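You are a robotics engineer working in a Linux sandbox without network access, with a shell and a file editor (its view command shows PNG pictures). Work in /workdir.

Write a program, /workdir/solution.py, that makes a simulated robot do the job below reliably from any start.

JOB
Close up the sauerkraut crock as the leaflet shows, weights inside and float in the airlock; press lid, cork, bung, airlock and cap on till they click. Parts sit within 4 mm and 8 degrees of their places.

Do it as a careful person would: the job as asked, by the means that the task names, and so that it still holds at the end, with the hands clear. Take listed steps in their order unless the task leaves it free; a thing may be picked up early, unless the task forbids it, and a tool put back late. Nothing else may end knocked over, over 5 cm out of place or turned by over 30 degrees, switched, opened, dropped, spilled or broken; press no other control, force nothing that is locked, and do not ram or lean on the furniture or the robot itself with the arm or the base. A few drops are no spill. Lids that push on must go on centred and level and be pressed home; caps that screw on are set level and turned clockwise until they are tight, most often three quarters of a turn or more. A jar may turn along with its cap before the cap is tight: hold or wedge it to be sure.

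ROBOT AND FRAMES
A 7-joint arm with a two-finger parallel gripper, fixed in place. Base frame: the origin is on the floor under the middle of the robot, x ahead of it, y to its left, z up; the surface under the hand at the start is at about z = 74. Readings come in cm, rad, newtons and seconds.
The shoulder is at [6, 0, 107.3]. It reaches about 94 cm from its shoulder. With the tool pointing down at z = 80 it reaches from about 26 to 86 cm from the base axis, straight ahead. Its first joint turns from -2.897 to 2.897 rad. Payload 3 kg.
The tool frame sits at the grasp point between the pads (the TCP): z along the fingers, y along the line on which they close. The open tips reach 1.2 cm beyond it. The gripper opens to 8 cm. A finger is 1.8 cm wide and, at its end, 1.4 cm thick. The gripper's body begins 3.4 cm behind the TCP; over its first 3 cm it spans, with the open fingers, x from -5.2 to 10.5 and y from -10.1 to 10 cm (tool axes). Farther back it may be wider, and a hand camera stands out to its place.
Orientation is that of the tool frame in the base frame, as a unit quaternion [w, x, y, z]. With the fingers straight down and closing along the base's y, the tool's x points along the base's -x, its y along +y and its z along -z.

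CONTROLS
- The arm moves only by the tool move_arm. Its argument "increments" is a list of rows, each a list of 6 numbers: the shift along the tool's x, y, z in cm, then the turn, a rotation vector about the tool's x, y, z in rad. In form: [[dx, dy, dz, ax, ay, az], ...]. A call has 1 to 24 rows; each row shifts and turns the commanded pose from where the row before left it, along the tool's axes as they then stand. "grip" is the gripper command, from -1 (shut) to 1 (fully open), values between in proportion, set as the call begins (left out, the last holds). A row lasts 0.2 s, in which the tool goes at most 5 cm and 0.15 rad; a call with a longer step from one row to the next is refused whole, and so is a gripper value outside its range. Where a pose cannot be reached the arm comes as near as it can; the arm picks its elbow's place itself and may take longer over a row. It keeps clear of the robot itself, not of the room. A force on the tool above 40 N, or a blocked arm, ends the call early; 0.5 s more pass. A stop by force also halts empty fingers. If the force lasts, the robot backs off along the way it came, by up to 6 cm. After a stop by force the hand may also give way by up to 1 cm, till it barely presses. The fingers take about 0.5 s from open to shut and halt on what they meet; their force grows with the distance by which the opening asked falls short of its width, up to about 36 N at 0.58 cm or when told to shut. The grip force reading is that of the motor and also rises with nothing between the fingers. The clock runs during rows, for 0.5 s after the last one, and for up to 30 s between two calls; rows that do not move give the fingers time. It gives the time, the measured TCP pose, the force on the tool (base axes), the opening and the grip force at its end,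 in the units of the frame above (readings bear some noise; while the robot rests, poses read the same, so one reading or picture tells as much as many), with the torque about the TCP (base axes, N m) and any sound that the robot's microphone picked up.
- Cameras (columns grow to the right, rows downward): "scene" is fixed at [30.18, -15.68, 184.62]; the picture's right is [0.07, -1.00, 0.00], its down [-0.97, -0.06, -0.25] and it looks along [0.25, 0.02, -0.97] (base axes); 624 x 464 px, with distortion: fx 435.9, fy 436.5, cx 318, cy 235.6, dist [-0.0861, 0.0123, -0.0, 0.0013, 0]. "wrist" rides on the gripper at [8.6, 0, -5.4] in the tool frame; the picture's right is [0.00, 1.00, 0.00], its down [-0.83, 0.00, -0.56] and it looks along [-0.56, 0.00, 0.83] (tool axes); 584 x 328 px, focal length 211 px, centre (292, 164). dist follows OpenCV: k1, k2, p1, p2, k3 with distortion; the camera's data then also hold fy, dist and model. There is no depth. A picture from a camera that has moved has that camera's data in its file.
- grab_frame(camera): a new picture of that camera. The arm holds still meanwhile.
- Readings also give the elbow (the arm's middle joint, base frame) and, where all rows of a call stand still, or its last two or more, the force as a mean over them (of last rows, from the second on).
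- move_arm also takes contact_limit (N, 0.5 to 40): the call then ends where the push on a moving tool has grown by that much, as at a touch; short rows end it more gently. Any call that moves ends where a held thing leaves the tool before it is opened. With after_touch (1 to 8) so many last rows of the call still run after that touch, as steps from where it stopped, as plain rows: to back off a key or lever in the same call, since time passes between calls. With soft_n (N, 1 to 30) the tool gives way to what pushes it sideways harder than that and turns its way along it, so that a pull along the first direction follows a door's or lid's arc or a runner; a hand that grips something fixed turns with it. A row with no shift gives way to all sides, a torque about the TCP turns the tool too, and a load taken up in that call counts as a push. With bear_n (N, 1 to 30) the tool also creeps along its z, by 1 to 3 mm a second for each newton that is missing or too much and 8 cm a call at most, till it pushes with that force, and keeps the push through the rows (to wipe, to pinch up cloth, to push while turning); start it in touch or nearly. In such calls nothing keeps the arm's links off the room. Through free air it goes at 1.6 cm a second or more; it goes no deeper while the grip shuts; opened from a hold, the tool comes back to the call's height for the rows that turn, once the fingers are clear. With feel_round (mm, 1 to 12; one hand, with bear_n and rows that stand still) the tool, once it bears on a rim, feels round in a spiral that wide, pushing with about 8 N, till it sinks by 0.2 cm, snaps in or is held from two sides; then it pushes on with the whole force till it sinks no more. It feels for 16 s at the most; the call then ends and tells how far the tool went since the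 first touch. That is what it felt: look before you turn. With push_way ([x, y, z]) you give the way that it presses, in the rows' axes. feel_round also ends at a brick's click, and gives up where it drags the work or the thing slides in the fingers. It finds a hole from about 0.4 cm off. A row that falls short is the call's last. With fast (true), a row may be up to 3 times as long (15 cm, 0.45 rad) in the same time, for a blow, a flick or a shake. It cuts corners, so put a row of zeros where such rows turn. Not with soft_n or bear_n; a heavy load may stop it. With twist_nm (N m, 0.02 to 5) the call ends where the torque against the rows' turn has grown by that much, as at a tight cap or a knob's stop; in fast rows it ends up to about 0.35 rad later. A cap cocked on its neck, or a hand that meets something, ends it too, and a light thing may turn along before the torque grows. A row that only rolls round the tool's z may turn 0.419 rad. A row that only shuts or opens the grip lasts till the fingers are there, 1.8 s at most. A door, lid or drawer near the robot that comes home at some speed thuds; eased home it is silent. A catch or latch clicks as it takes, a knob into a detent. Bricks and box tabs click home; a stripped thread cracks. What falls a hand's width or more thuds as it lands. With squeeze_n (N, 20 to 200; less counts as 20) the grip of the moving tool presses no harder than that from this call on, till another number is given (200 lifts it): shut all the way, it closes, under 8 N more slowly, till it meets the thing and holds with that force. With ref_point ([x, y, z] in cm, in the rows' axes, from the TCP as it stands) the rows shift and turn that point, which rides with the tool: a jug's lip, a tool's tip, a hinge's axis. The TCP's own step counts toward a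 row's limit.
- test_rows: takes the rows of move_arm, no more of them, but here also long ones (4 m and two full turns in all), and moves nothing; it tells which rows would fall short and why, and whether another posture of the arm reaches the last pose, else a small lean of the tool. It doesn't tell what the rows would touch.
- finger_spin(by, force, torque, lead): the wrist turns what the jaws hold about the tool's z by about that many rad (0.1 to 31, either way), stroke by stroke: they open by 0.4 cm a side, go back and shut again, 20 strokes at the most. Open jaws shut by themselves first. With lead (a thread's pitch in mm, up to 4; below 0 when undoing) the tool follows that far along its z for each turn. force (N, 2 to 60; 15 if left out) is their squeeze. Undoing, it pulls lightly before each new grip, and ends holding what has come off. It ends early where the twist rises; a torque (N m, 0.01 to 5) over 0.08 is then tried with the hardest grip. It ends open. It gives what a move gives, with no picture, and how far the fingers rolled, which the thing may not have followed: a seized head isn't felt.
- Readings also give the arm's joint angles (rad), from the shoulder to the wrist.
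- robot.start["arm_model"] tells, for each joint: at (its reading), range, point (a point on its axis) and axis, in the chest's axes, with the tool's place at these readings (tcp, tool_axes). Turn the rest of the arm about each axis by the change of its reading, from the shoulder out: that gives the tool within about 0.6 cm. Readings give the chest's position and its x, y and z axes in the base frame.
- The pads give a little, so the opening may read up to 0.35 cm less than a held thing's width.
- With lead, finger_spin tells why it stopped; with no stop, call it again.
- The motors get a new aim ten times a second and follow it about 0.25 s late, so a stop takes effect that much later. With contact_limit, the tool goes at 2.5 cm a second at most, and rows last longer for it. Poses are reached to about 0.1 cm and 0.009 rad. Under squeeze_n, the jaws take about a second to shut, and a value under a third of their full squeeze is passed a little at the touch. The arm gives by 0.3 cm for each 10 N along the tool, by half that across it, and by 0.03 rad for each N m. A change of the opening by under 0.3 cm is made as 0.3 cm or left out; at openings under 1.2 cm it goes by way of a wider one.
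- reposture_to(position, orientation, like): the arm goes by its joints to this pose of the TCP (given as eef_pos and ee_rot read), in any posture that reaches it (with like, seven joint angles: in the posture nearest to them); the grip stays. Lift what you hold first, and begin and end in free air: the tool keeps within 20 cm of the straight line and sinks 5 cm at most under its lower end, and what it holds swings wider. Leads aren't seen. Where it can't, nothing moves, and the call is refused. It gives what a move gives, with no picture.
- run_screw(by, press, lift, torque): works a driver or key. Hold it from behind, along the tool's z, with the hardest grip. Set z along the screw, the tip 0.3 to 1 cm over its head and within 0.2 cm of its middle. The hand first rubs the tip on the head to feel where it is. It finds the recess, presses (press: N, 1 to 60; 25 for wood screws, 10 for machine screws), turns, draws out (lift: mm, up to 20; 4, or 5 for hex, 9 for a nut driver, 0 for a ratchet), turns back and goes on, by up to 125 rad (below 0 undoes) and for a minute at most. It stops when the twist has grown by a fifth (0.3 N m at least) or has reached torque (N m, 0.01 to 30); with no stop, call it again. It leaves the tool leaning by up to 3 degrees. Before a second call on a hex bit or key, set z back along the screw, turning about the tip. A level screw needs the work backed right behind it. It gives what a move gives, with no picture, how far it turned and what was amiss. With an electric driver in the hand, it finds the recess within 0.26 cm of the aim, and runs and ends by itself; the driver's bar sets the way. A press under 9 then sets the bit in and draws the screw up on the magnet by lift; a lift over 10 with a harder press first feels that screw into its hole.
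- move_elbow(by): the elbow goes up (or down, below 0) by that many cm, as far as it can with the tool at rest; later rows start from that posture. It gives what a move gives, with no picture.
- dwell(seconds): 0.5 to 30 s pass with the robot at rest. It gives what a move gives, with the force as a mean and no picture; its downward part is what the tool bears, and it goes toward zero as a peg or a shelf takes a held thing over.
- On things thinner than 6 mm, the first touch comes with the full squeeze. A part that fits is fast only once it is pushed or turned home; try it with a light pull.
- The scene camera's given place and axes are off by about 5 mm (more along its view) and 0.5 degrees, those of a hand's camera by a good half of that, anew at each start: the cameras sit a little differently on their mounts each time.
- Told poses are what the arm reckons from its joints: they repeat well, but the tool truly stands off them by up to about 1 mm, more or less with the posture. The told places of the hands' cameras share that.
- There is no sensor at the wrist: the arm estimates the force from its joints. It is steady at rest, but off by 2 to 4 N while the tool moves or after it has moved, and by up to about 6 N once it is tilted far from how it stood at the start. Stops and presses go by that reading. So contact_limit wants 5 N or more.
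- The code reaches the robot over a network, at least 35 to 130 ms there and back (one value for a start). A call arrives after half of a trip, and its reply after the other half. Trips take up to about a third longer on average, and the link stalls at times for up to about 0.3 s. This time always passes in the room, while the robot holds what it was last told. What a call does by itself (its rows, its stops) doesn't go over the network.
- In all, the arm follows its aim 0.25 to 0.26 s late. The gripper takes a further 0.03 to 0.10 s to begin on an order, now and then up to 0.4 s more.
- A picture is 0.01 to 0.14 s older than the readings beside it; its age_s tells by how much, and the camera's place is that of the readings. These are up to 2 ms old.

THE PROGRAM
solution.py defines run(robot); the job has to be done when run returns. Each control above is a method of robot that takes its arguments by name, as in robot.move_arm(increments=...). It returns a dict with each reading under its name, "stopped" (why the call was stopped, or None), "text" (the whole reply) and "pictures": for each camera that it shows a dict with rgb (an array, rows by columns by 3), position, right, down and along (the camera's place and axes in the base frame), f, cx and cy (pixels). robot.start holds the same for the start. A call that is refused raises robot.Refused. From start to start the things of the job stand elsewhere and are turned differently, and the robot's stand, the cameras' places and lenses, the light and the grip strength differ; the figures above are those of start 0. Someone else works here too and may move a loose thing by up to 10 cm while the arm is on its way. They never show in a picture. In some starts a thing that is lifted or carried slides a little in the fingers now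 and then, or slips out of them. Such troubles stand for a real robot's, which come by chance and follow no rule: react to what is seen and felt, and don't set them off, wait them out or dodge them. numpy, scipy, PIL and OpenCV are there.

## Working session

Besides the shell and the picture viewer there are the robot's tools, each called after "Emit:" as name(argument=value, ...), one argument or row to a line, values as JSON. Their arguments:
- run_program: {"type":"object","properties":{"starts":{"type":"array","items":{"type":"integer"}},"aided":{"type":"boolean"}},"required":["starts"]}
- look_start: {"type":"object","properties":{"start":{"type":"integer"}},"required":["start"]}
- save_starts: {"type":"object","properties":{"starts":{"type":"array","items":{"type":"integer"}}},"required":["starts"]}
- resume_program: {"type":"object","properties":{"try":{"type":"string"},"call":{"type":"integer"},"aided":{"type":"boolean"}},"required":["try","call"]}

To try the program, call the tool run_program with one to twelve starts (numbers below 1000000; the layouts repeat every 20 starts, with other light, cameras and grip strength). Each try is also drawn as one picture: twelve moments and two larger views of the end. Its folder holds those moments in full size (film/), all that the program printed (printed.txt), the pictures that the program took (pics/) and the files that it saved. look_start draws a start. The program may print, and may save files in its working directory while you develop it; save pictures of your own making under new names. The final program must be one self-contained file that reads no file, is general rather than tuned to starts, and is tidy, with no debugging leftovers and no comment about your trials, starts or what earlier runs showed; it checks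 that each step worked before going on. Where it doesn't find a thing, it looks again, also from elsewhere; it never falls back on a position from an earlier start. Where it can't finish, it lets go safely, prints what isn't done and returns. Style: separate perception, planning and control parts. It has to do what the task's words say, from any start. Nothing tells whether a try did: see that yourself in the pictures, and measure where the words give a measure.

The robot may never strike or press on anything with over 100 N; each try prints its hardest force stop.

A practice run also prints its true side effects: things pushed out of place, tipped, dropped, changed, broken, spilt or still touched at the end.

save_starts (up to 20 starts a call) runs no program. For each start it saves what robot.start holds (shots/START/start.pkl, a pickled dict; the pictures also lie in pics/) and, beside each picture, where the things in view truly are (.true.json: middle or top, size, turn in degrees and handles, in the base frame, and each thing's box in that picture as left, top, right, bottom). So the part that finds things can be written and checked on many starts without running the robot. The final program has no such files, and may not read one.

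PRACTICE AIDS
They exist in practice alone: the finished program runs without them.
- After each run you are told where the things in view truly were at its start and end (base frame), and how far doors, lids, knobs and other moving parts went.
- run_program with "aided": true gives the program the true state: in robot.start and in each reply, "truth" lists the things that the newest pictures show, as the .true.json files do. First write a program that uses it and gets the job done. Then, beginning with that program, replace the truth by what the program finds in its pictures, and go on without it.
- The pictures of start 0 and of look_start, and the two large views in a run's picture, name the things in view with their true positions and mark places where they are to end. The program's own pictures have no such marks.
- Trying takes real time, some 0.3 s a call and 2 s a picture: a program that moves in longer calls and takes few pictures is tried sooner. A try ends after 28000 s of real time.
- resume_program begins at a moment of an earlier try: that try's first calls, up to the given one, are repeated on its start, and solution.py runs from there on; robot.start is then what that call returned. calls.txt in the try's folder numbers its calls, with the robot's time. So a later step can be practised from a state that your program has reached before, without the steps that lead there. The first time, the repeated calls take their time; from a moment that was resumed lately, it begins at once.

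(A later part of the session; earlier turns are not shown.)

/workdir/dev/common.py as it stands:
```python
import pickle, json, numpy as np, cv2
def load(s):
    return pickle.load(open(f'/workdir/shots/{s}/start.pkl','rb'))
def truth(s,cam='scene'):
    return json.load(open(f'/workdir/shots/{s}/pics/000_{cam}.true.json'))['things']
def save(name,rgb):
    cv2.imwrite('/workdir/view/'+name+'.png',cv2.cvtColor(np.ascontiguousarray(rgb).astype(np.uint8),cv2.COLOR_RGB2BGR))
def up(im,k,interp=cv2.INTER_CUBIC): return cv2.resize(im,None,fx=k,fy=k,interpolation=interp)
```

View /workdir/view/leaf0.png

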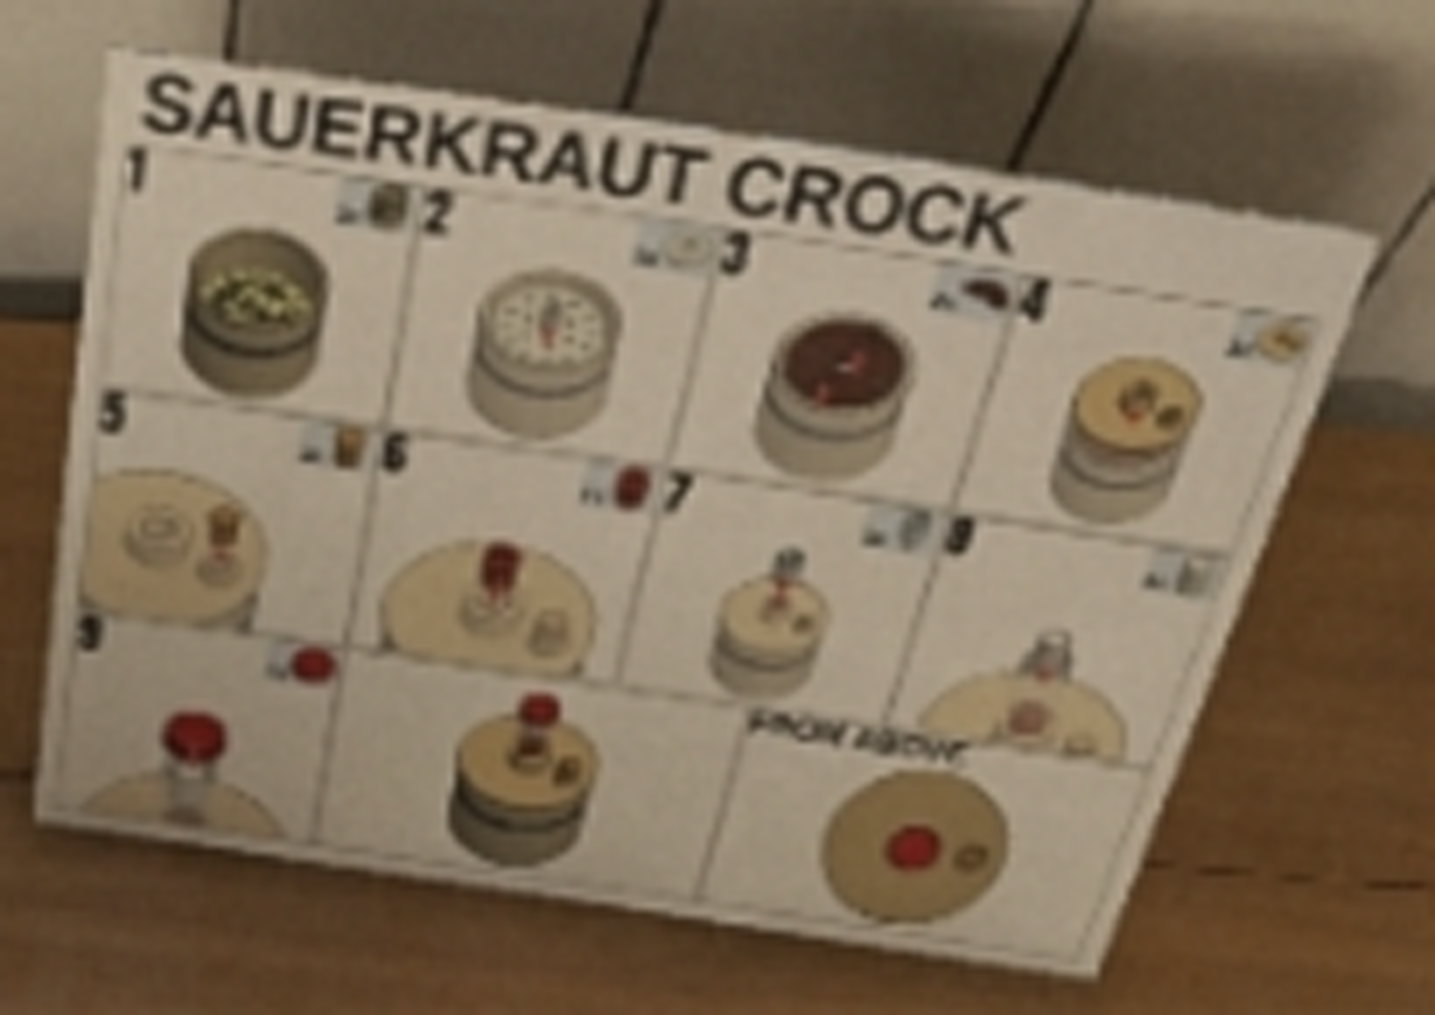

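View /workdir/view/grid0.png

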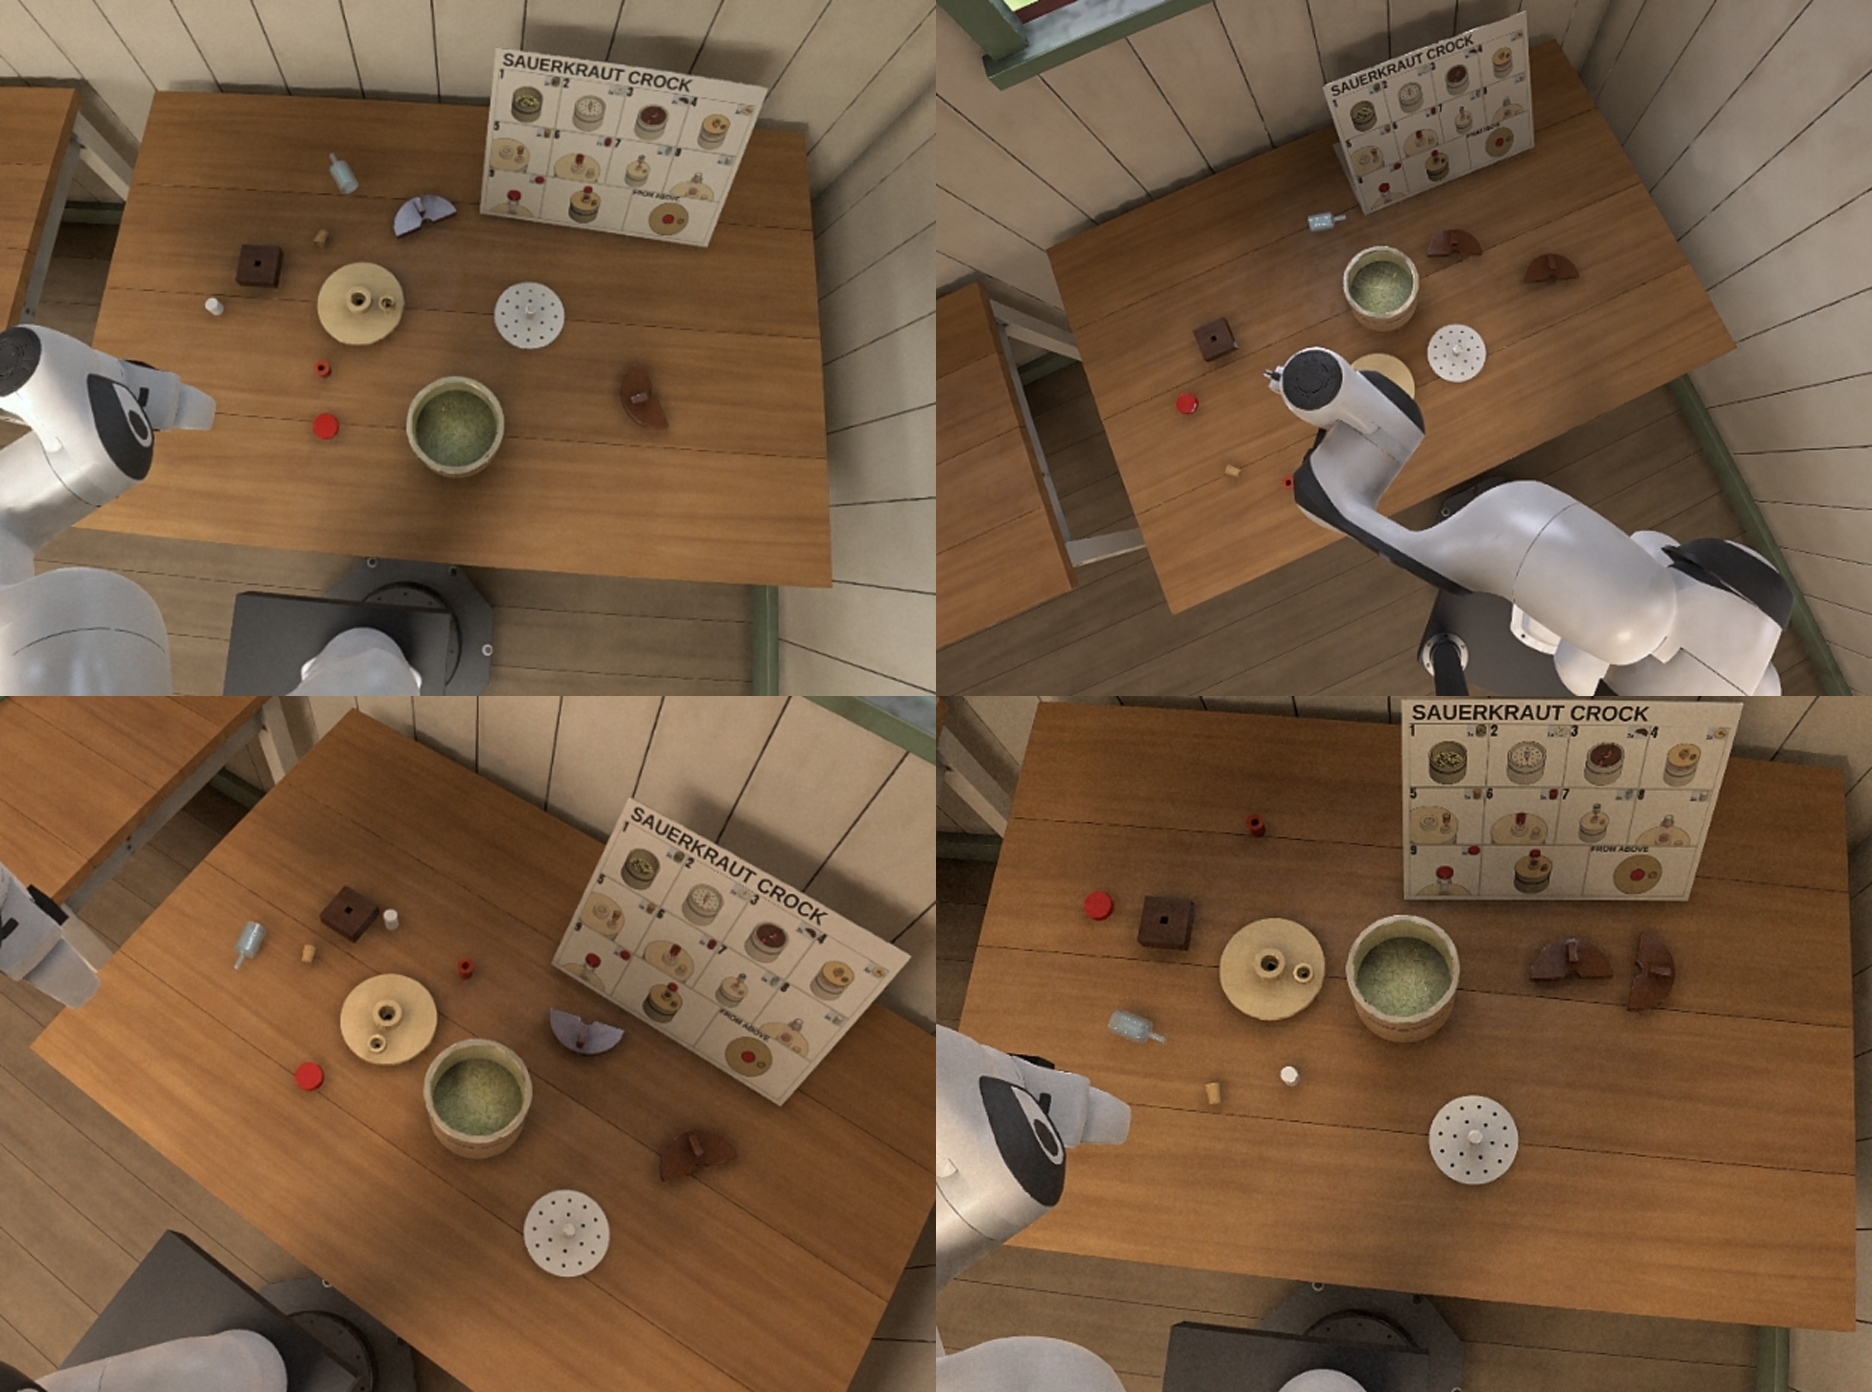

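View /workdir/view/grid1.png

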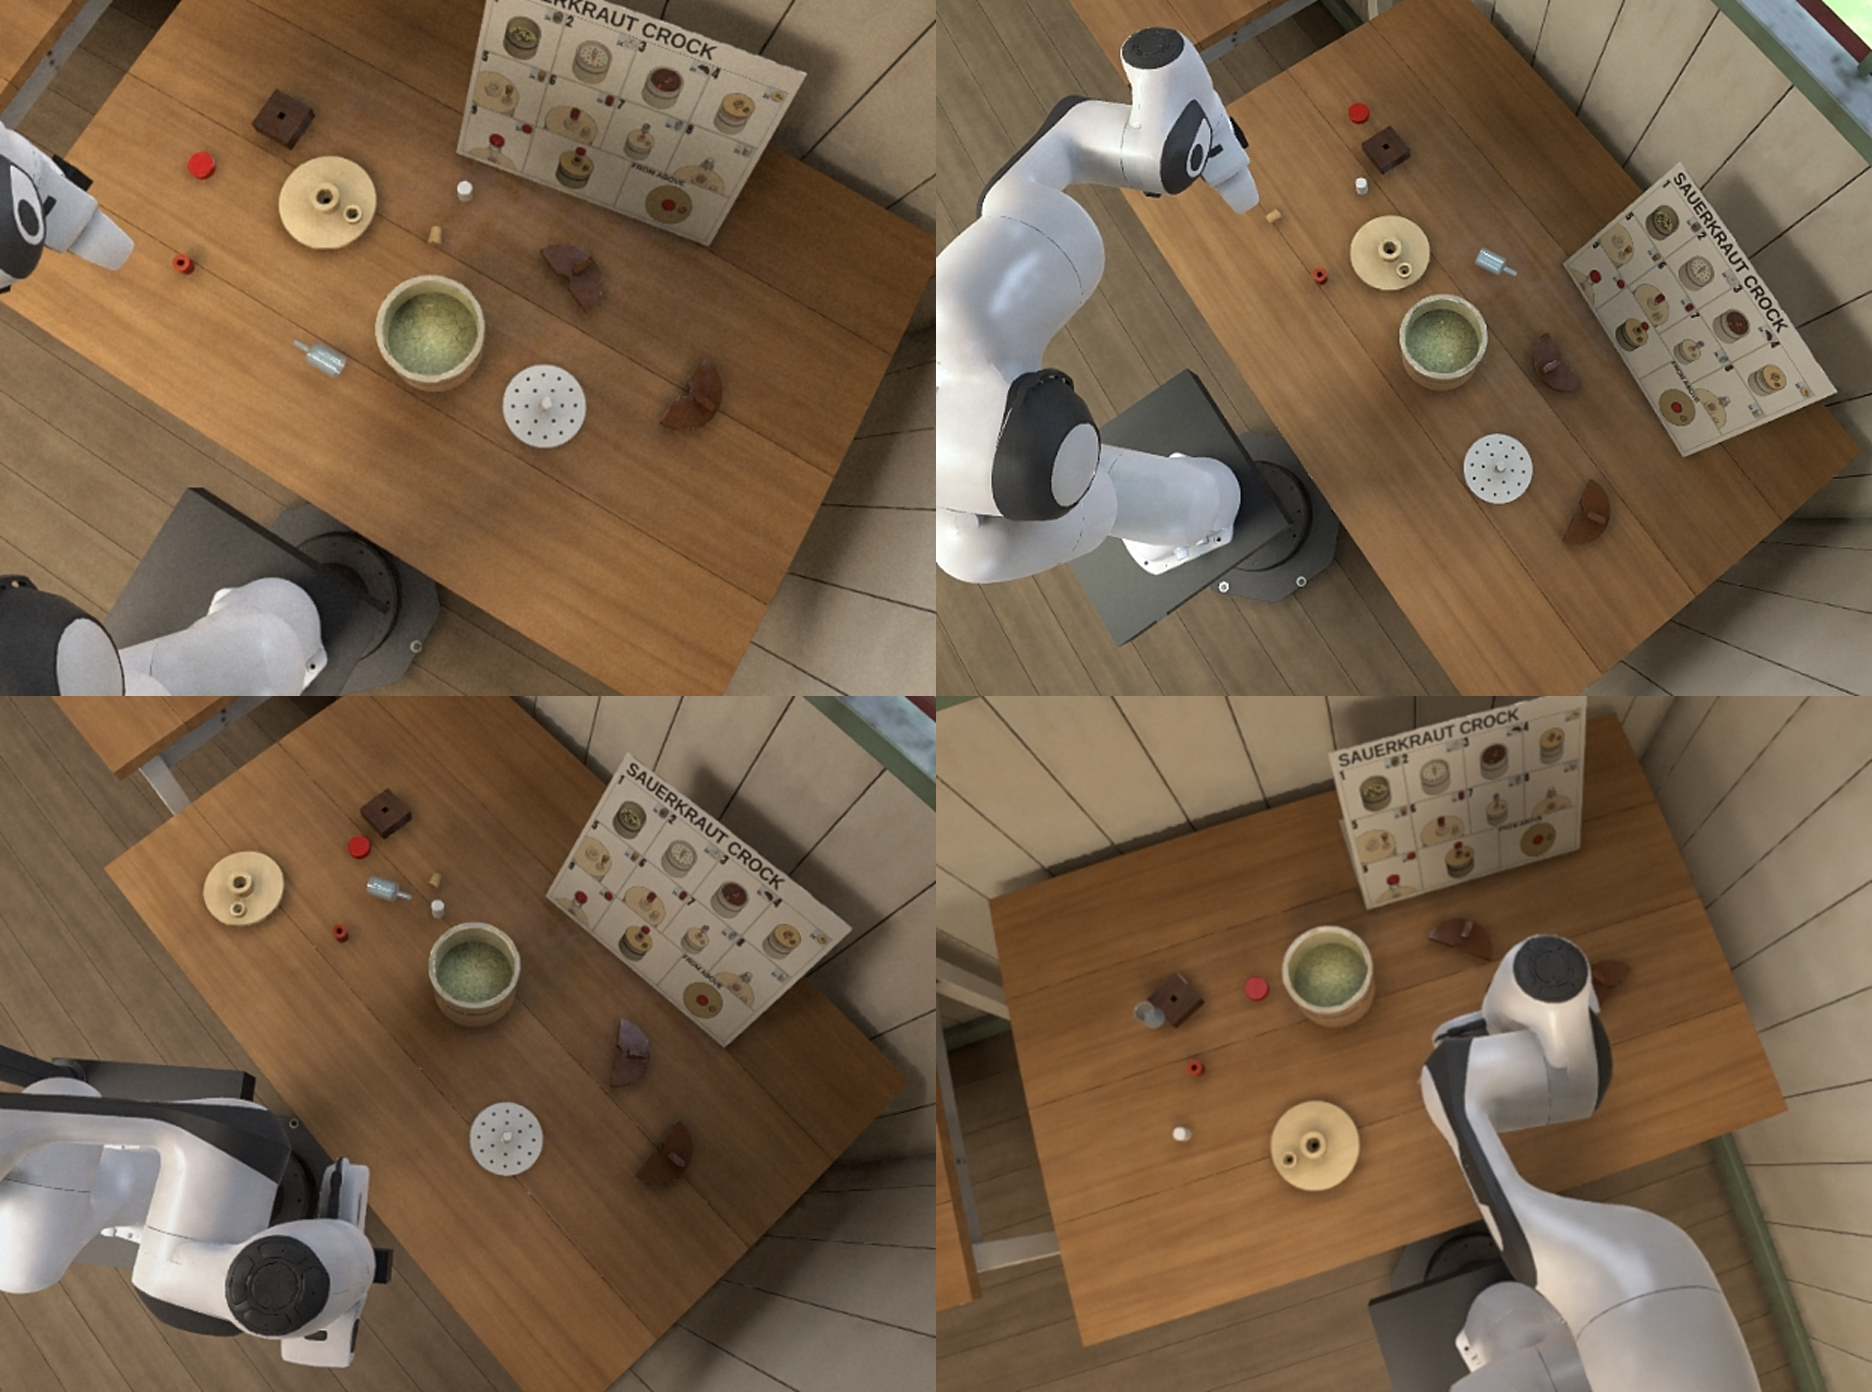

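```bash
cd /workdir/dev; python3 -c "
from common import *
ims=[load(s)['pictures']['scene']['rgb'] for s in range(8,20)]
save('grid2',np.vstack([np.hstack(ims[i:i+3]) for i in range(0,12,3)]))
"
```

```text
(no output)
```

View /workdir/view/grid2.png

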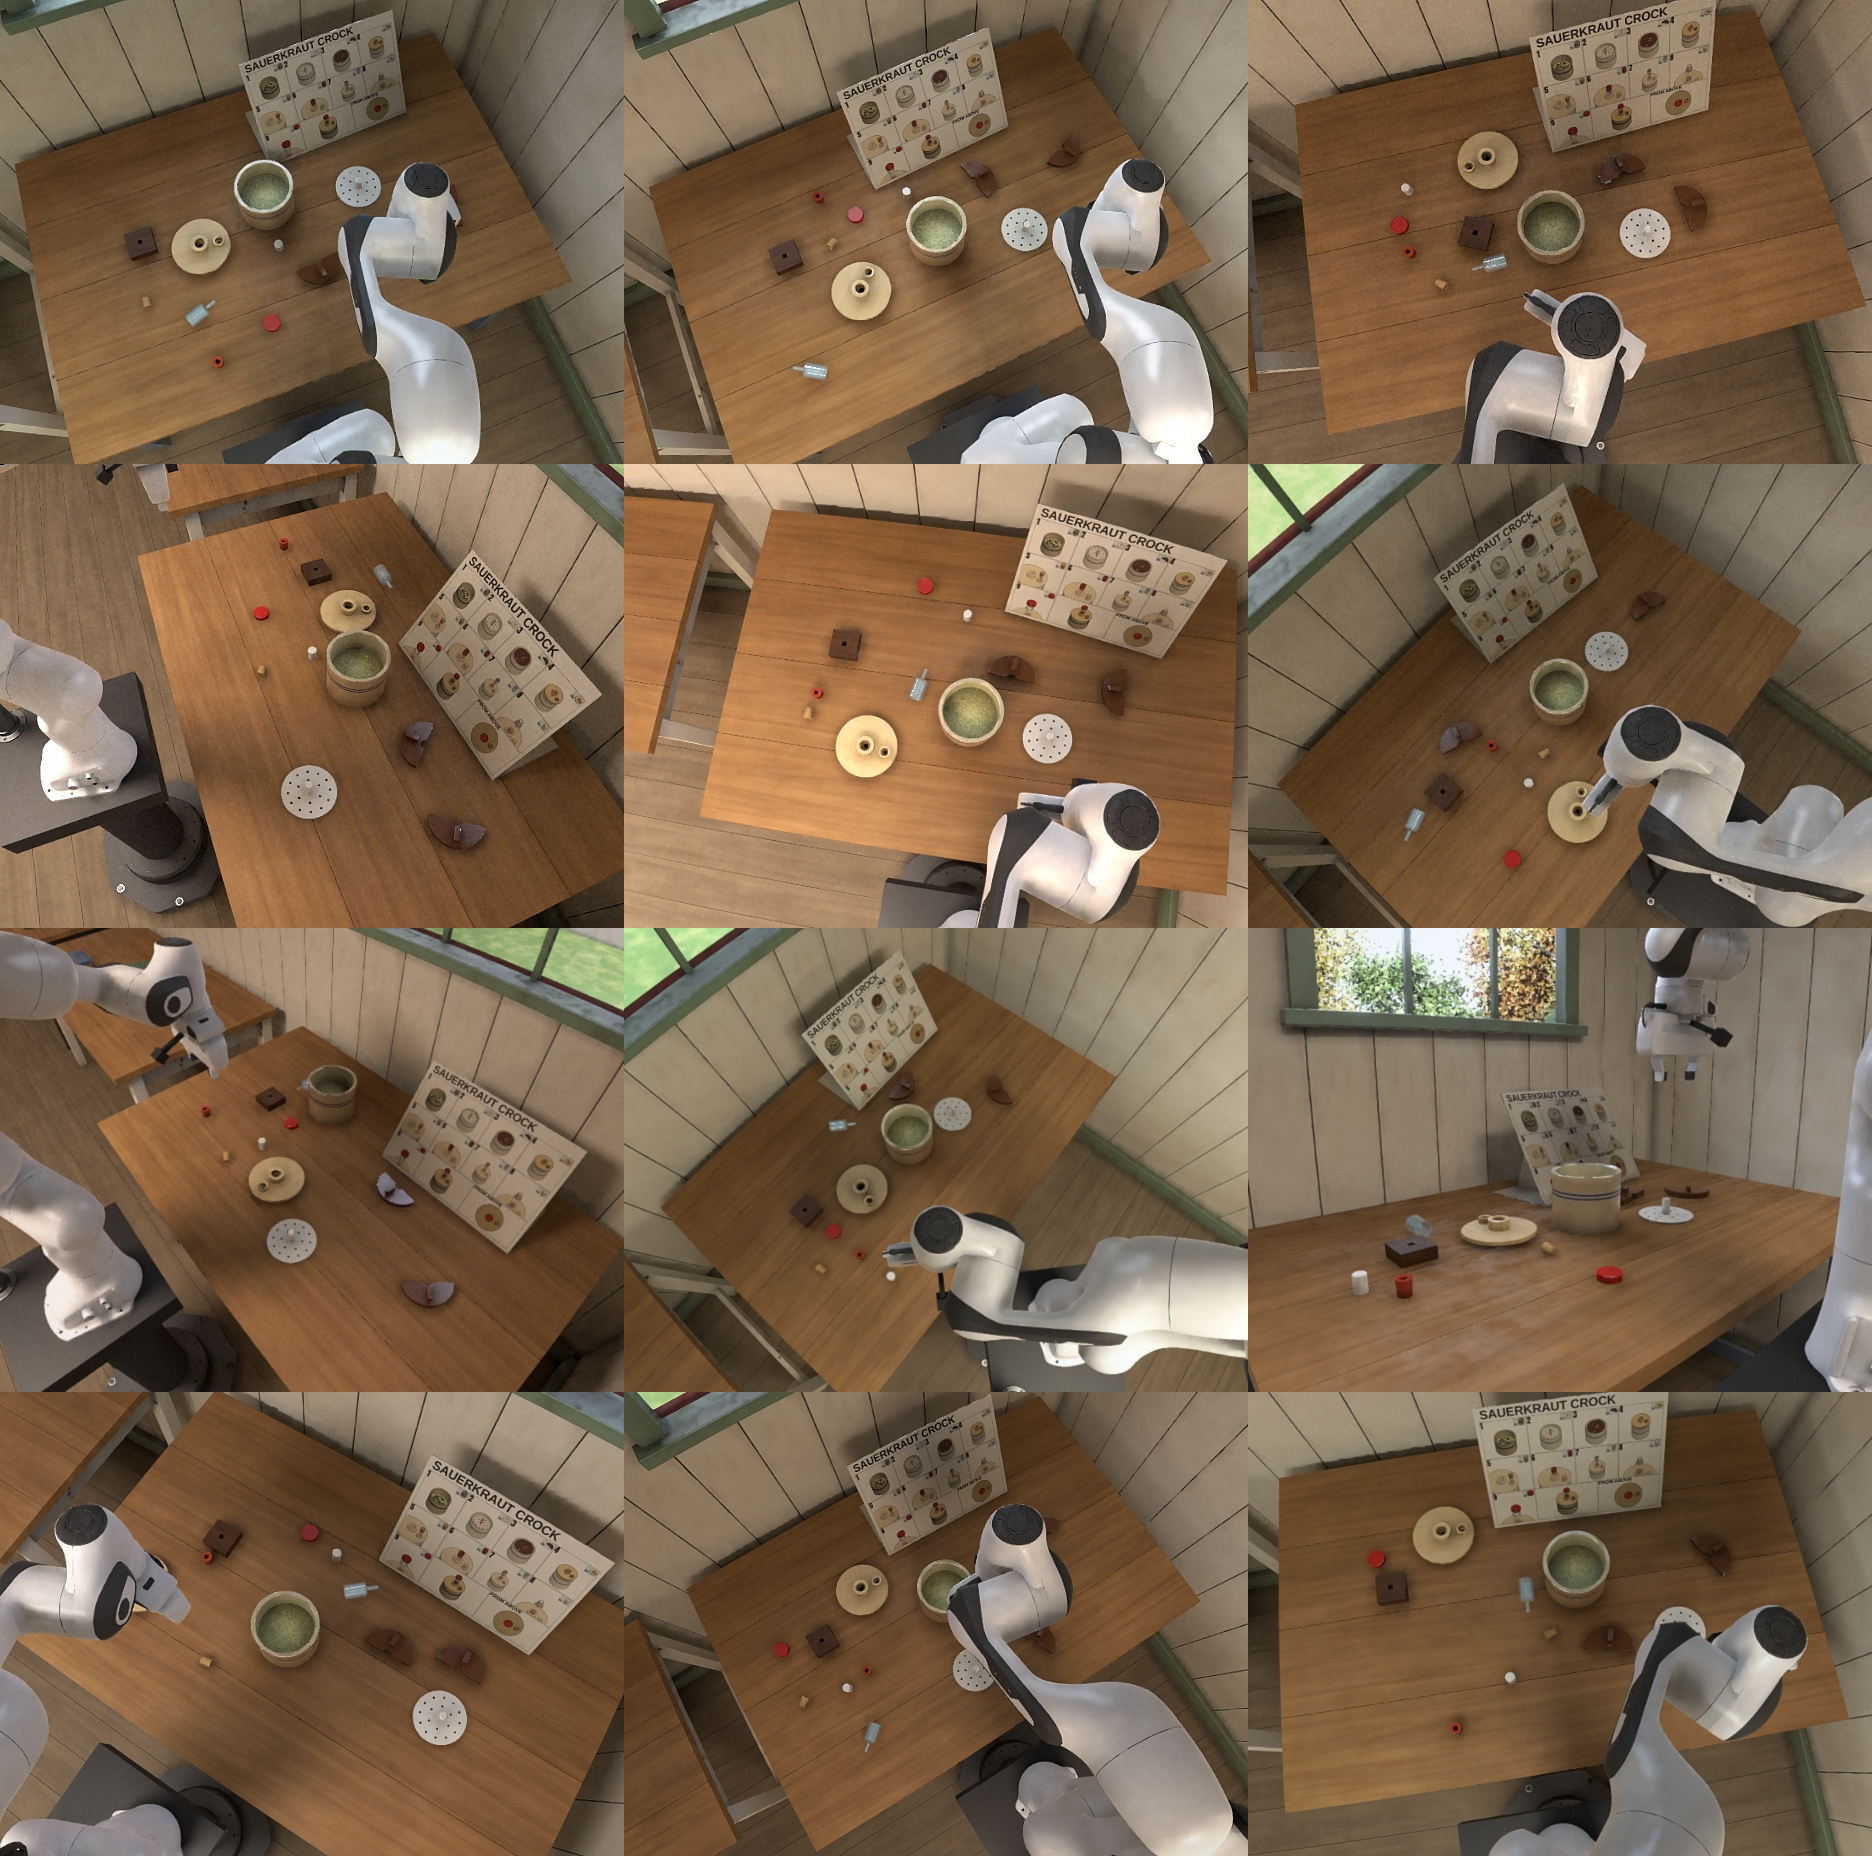

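Emit:
look_start(
  start=7,
)

```text
clock: 0.0
eef_pos: [48.91, -9.93, 102.52]
ee_rot: [0.0, 0.0, 1.0, 0.0]
ft_force: [0.0, 0.0, 0.0]
ft_torque: [0.0, 0.0, 0.0]
gripper_width: 8.0
gripper_force: 0.0
joint angles: [0.033, -0.272, -0.255, 2.487, -0.086, 0.922, -0.162]
elbow: [5.21, -2.11, 139.88]
chest position: [0.0, 0.01, 107.29]
chest axes: [[1.0, 0.0, 0.0], [0.0, 1.0, 0.0], [0.0, 0.0, 1.0]]
pictures: runs/002_start7/pics/000_scene.png, runs/002_start7/pics/000_wrist.png
```

```bash
cd /workdir/dev; python3 -c "
from common import *
a=load(7)['pictures']['scene']['rgb']
b=load(16)['pictures']['scene']['rgb']
print([t for t in truth(7) if t['name']=='airlock'])
save('t',np.vstack([cv2.resize(a[170:250,110:240],(1300,800),interpolation=cv2.INTER_CUBIC),cv2.resize(b[220:380,80:480],(1300,520),interpolation=cv2.INTER_CUBIC)]))
for s in range(20):
    print(s,[ (t['name'],t['centre']) for t in truth(s,'wrist') if 'stand' in t['name']])
"; ls ../runs
```

```text
[{'name': 'airlock', 'centre': [74.3, 42.6, 78.0], 'size': [3.6, 3.6, 8.0], 'yaw': 84.0, 'tilt': 0, 'foot_top_z': [74.0, 82.0], 'box': [132, 204, 152, 222]}]
0 [('airlock stand', [72.0, 26.0, 75.3])]
1 [('airlock stand', [25.5, 83.4, 75.3])]
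2 []
3 [('airlock stand', [72.0, 31.0, 75.3])]
4 [('airlock stand', [72.0, 41.0, 75.3])]
5 [('airlock stand', [72.0, 36.0, 75.3])]
6 []
7 []
8 []
9 []
10 [('airlock stand', [49.2, 45.8, 75.3])]
11 []
12 []
13 []
14 [('airlock stand', [72.0, 26.0, 75.3])]
15 []
16 []
17 [('airlock stand', [72.0, 26.0, 75.3])]
18 []
19 []
002_start7
```

View /workdir/view/t.png

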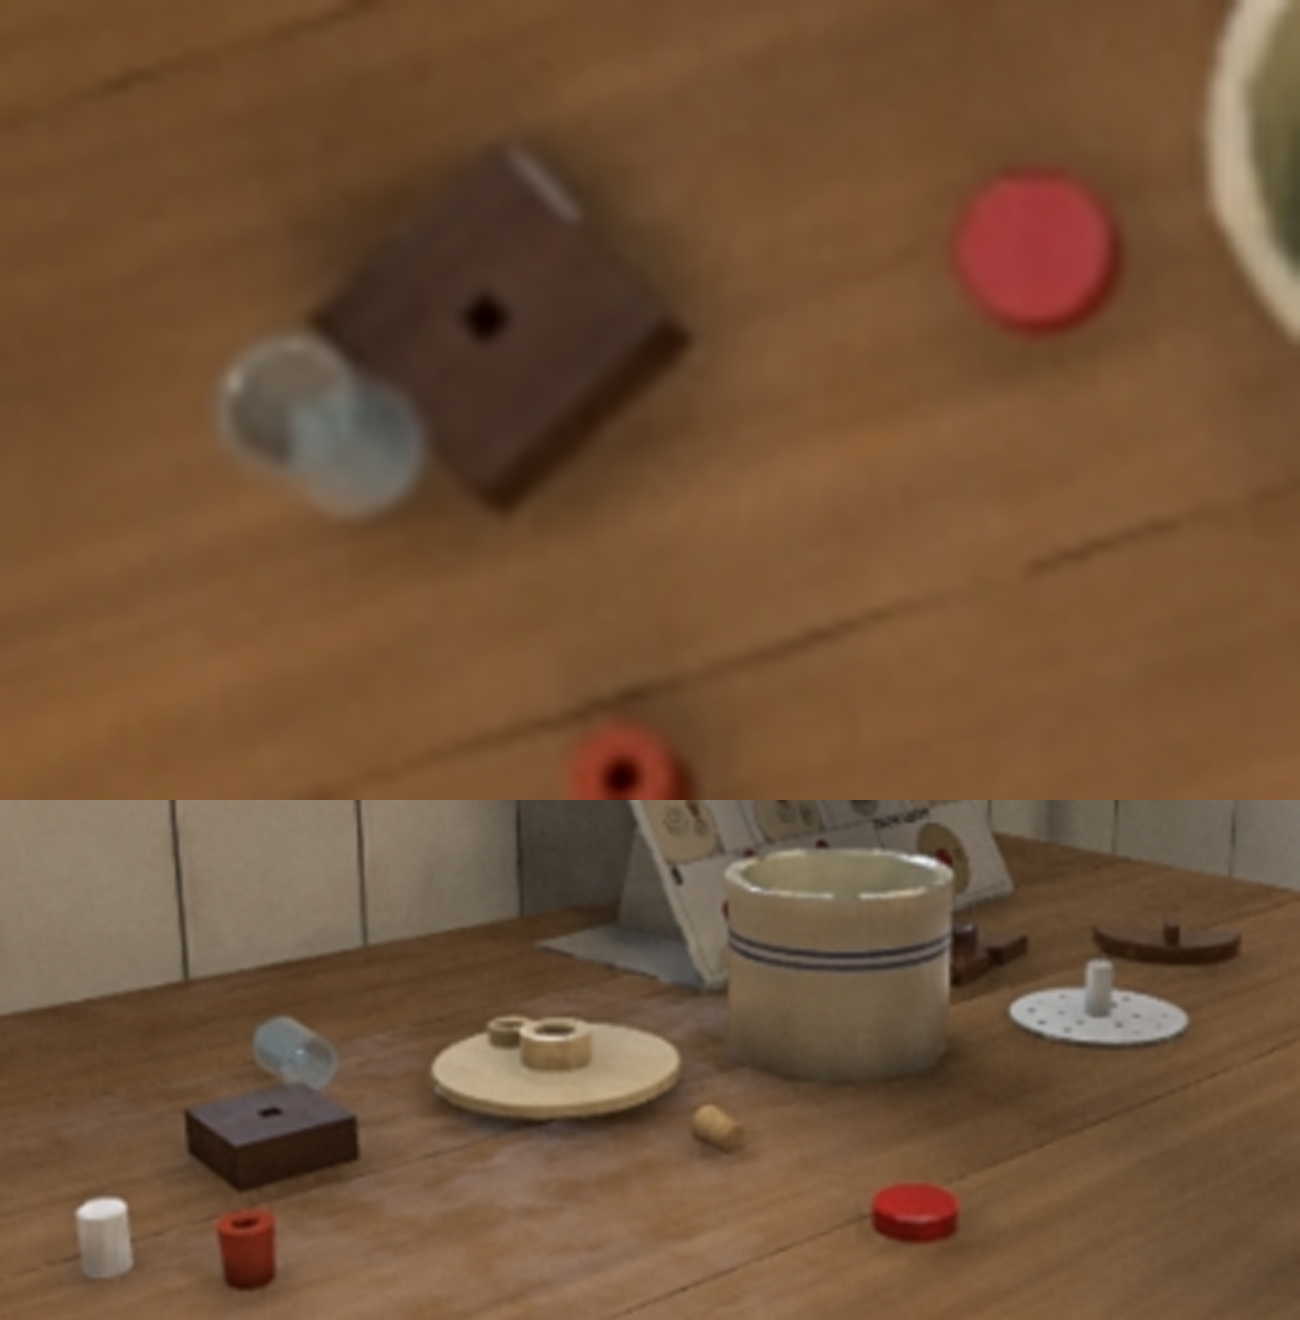

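```bash
cd /workdir/dev; cat > lib0.py <<'E'
import numpy as np, cv2, pickle, time
from scipy.spatial.transform import Rotation as Rot
np.set_printoptions(precision=2,suppress=True,linewidth=200)
def unit(v):
    v=np.asarray(v,float); return v/np.linalg.norm(v)
def q2m(q): return Rot.from_quat([q[1],q[2],q[3],q[0]]).as_matrix()
def m2q(R):
    x,y,z,w=Rot.from_matrix(R).as_quat(); return [float(w),float(x),float(y),float(z)]
def rot(v): return Rot.from_rotvec(np.asarray(v,float)).as_matrix()
def rv(R): return Rot.from_matrix(R).as_rotvec()
def rz(a): return rot([0,0,a])
DOWN=np.diag([-1.,1,-1])
def tool(yaw,pitch=0,roll=0):
    # yaw: heading; pitch>0 leans the fingers forward along heading
    return rz(yaw)@rot([0,-pitch,0])@rot([roll,0,0])@DOWN
class Kin:
    def __init__(s,start):
        m=start['arm_model']; s.at=np.array(m['at']); s.lo,s.hi=np.array(m['range']).T
        s.c=np.array(start['chest position']); s.pt=np.array(m['point'])+s.c
        s.ax=np.array([unit(a) for a in m['axis']]); s.tcp=np.array(m['tcp'])+s.c
        s.R0=Rot.from_matrix(np.array(m['tool_axes']).T).as_matrix()
    def fk(s,q):
        R=np.eye(3); t=np.zeros(3); P=[];A=[]
        for i in range(7):
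            p=R@s.pt[i]+t; a=R@s.ax[i]; P.append(p);A.append(a)
            Q=cv2.Rodrigues(a*(q[i]-s.at[i]))[0]; R=Q@R; t=Q@(t-p)+p
        return R@s.tcp+t,R@s.R0,np.array(P),np.array(A)
    def ik(s,p,R,q0,n=80):
        q=np.array(q0,float)
        for k in range(n):
            x,M,P,A=s.fk(q); e=np.r_[(p-x)/30,cv2.Rodrigues(R@M.T)[0].ravel()]
            if np.linalg.norm(e)<3e-4: return q
            J=np.vstack([np.cross(A,x-P).T/30,A.T])
            d=J.T@np.linalg.solve(J@J.T+1e-3*np.eye(6),e)
            q=np.clip(q+d*min(1,0.3/np.abs(d).max()),s.lo+.03,s.hi-.03)
        return None
class Arm:
    def __init__(s,robot):
        s.r=robot; s.last=robot.start; s.log=[]; s.truth=robot.start.get('truth')
    @property
    def p(s): return np.array(s.last['eef_pos'])
    @property
    def R(s): return q2m(s.last['ee_rot'])
    @property
    def q(s): return np.array(s.last['joint angles'])
    def take(s,o,tag=''):
        if 'eef_pos' in o: s.last=o
        if o.get('truth'): s.truth=o['truth']
        return o
    def show(s,tag):
        o=s.last
        extra=[l for l in o['text'].split('\n') if not l.startswith(('clock','eef_pos','ee_rot','ft_','gripper_','joint','elbow','chest'))]
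        print(tag,'t',o['clock'],'p',o['eef_pos'],'F',o['ft_force'],'T',o['ft_torque'],'w',o['gripper_width'],o['gripper_force'],'stop',o['stopped'],extra)
    def rows(s,p,R,step=4.0,astep=0.12):
        p0,R0=s.p,s.R; w=rv(R0.T@R)
        n=int(max(1,np.ceil(np.linalg.norm(p-p0)/step),np.ceil(np.linalg.norm(w)/astep)))
        return [[float(v) for v in np.r_[(R0@rot(w*i/n)).T@(p-p0)/n,w/n]] for i in range(n)]
    def go(s,p,R=None,step=4.0,astep=0.12,pad=0,**kw):
        p=np.asarray(p,float); R=s.R if R is None else R
        rows=s.rows(p,R,step,astep)+[[0]*6]*pad
        while rows:
            o=s.take(s.r.move_arm(increments=rows[:24],**kw)); rows=rows[24:]
            if o['stopped']: break
        return o
    def grip(s,w,**kw):
        return s.take(s.r.move_arm(increments=[[0]*6],grip=float(np.clip(w/4-1,-1,1)),**kw))
    def pic(s,tag,cam='wrist'):
        o=s.r.grab_frame(camera=cam)
        if o.get('truth'): s.truth=o['truth']
        d=dict(o['pictures'][cam]); d.update(tag=tag,p=s.p,R=s.R,w=s.last['gripper_width'],truth=o.get('truth'))
        s.log.append(d); return d
    def dump(s): pickle.dump(s.log,open('log.pkl','wb'))
    def thing(s,name,k=0): return [t for t in s.truth if t['name']==name][k]
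CAM=np.array([8.6,0,-5.4]); CAMZ=unit([-.56,0,.83])
def view(target,dist,yaw,pitch):
    R=tool(yaw,pitch); return np.asarray(target)-R@(CAM+CAMZ*dist),R
E
cat > ex1.py <<'E'
def run(robot):
    a=Arm(robot); T={t['name']+str(i):t for i,t in enumerate(robot.start['truth'])}
    print(list(T))
    o=a.go(a.p+[0,0,3]); print(o.keys(), o['text'], list(o['pictures']))
    o=robot.grab_frame(camera='wrist'); print(o.keys(), o['text'])
    def look(tag,t,dist,yaw,pitch):
        p,R=view(t,dist,yaw,pitch)
        a.go(np.r_[a.p[:2],max(a.p[2],97)]); a.go(np.r_[p[:2],max(p[2],97)],R); a.go(p,R); a.show(tag); print('   want',p, 'ang err',rv(a.R.T@R)); a.pic(tag)
    for k,t in T.items():
        c=np.array(t['centre']); n=t['name']; yaw=np.arctan2(c[1],c[0]-6)
        if n=='sauerkraut crock':
            look(k+'top',c+[0,0,6],19,yaw,-0.55); look(k,c+[0,0,6],20,yaw,0)
        elif n in('cabbage plate','crock lid','crock weight'):
            if np.hypot(*c[:2])<75: look(k+'top',c,17,yaw,-0.5)
            look(k,c,18,yaw,0.1)
        elif n=='airlock':
            look(k,c,17,yaw,0.3)
        else:
            look(k,c,15.5,yaw,0.0)
    for y in (-15,-27,-39):
        look('leaf',[86,y,85],24,-0.1,0.35)
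    a.dump()
E
cat lib0.py ex1.py > ../solution.py
```

```text
(no output)
```

Emit:
run_program(
  starts=[0],
  aided=true,
)

```text
start 0: the program ran to its end; ended at 83 s after 74 calls; force stops 0; side effects: none; picture: runs/003_start0/film.png
truly, at the start (base frame, cm): sauerkraut crock middle [44.9, -11.8, 80.0], turned -174.0 degrees; cabbage plate middle [66.7, -22.7, 76.1], turned -179.0 degrees; crock weight middle [53.0, -42.1, 75.6], turned 24.0 degrees; crock weight middle [84.9, -1.8, 75.6], turned -61.0 degrees; airlock float middle [63.8, 32.9, 75.5], turned 179.0 degrees; crock lid middle [66.4, 7.0, 75.8], turned -91.0 degrees; cork middle [78.4, 15.8, 74.9], turned -17.0 degrees; rubber bung middle [54.0, 11.8, 75.5], turned 134.0 degrees; airlock middle [91.8, 13.9, 75.8], turned 124.0 degrees; airlock cap middle [44.5, 10.3, 74.6], turned 118.0 degrees; airlock stand middle [72.0, 26.0, 75.3], turned -90.0 degrees
truly, at the end (base frame, cm): sauerkraut crock middle [44.9, -11.8, 80.0], turned -174.0 degrees; crock weight middle [53.0, -42.1, 75.6], turned 24.0 degrees; crock weight middle [84.9, -1.8, 75.6], turned -61.0 degrees; airlock float middle [63.8, 32.9, 75.5], turned 179.0 degrees; crock lid middle [66.4, 7.0, 75.8], turned -91.0 degrees; cork middle [78.4, 15.8, 74.9], turned -17.0 degrees; rubber bung middle [54.0, 11.8, 75.5], turned 134.0 degrees; airlock middle [91.8, 13.9, 75.8], turned 124.0 degrees; leaflet middle [93.5, -34.2, 87.3], turned -95.0 degrees
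 T [-0.05, 0.06, 0.18] w 8.01 0.0 stop None []
   want [ 69.86 -23.88  84.16] ang err [ 0. -0. -0.]
cabbage plate1 t 17.7 p [64.41, -21.92, 85.42] F [-0.6, 0.4, 2.3] T [0.13, -0.22, 0.16] w 8.01 0.1 stop None []
   want [ 64.44 -21.86  85.43] ang err [-0.  0. -0.]
crock weight2top t 22.2 p [55.41, -44.3, 83.62] F [0.0, 0.8, 2.1] T [0.02, -0.16, 0.19] w 8.01 0.1 stop None []
   want [ 55.51 -44.35  83.66] ang err [ 0. -0.  0.]
crock weight2 t 26.6 p [51.26, -40.62, 84.97] F [0.5, 0.9, 1.5] T [-0.05, 0.1, 0.12] w 8.01 0.1 stop None []
   want [ 51.2  -40.49  84.93] ang err [-0.  0. -0.]
crock weight3 t 32.3 p [82.54, -1.76, 84.99] F [-0.6, -1.0, 0.4] T [-0.06, -0.26, 0.18] w 8.01 0.3 stop None []
   want [82.49 -1.75 84.93] ang err [-0.    0.01  0.  ]
airlock float4 t 37.7 p [63.74, 32.97, 82.97] F [0.1, 0.5, 3.2] T [0.04, 0.04, 0.24] w 8.01 0.0 stop None []
   want [63.74 32.87 82.95] ang err [ 0. -0. -0.]
crock lid5top t 42.6 p [69.71, 7.39, 83.92] F [2.4, -0.2, 1.4] T [-0.01, 0.2, 0.25] w 8.01 0.1 stop None []
   want [69.75  7.39 83.86] ang err [ 0. -0.  0.]
crock lid5 t 46.9 p [63.91, 6.68, 85.05] F [-1.3, 0.5, 0.2] T [0.09, -0.14, 0.04] w 8.01 0.0 stop None []
   want [64.01  6.72 85.13] ang err [ 0. -0. -0.]
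cork6 t 51.1 p [78.36, 15.77, 82.37] F [1.2, 1.2, 2.1] T [-0.3, 0.06, 0.34] w 8.01 0.1 stop None []
   want [78.33 15.79 82.35] ang err [-0.    0.01 -0.  ]
rubber bung7 t 56.1 p [53.95, 11.77, 82.96] F [1.5, -0.2, -0.3] T [0.01, 0.18, 0.1] w 8.01 0.1 stop None []
   want [53.93 11.78 82.95] ang err [-0.01 -0.   -0.  ]
airlock8 t 61.6 p [88.44, 13.39, 83.94] F [1.1, 0.1, -0.2] T [-0.14, -0.03, 0.16] w 8.01 0.0 stop None []
   want [88.41 13.35 83.84] ang err [ 0.  0. -0.]
airlock cap9 t 67.5 p [44.45, 10.28, 82.12] F [-0.1, -0.2, 3.1] T [0.06, 0.08, 0.22] w 8.01 0.0 stop None []
   want [44.43 10.28 82.05] ang err [ 0. -0.  0.]
airlock stand10 t 72.4 p [71.96, 26.0, 82.76] F [-1.4, -0.4, 0.6] T [0.11, -0.3, 0.08] w 8.01 0.1 stop None []
   want [71.94 25.97 82.75] ang err [ 0.01 -0.    0.  ]
leaf t 77.5 p [76.47, -14.07, 96.96] F [0.7, 0.1, 2.7] T [-0.09, 0.21, 0.12] w 8.01 0.0 stop None []
   want [ 76.55 -14.05  96.96] ang err [-0.   -0.   -0.01]
leaf t 80.4 p [76.57, -26.08, 97.05] F [-1.1, 2.0, 1.4] T [-0.34, -0.13, 0.3] w 8.01 0.0 stop None []
   want [ 76.55 -26.05  96.96] ang err [-0. -0. -0.]
leaf t 83.2 p [76.5, -38.07, 97.0] F [-0.4, 2.3, 1.8] T [-0.06, 0.02, 0.09] w 8.01 0.0 stop None []
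   want [ 76.55 -38.05  96.96] ang err [0. 0. 0.]
```

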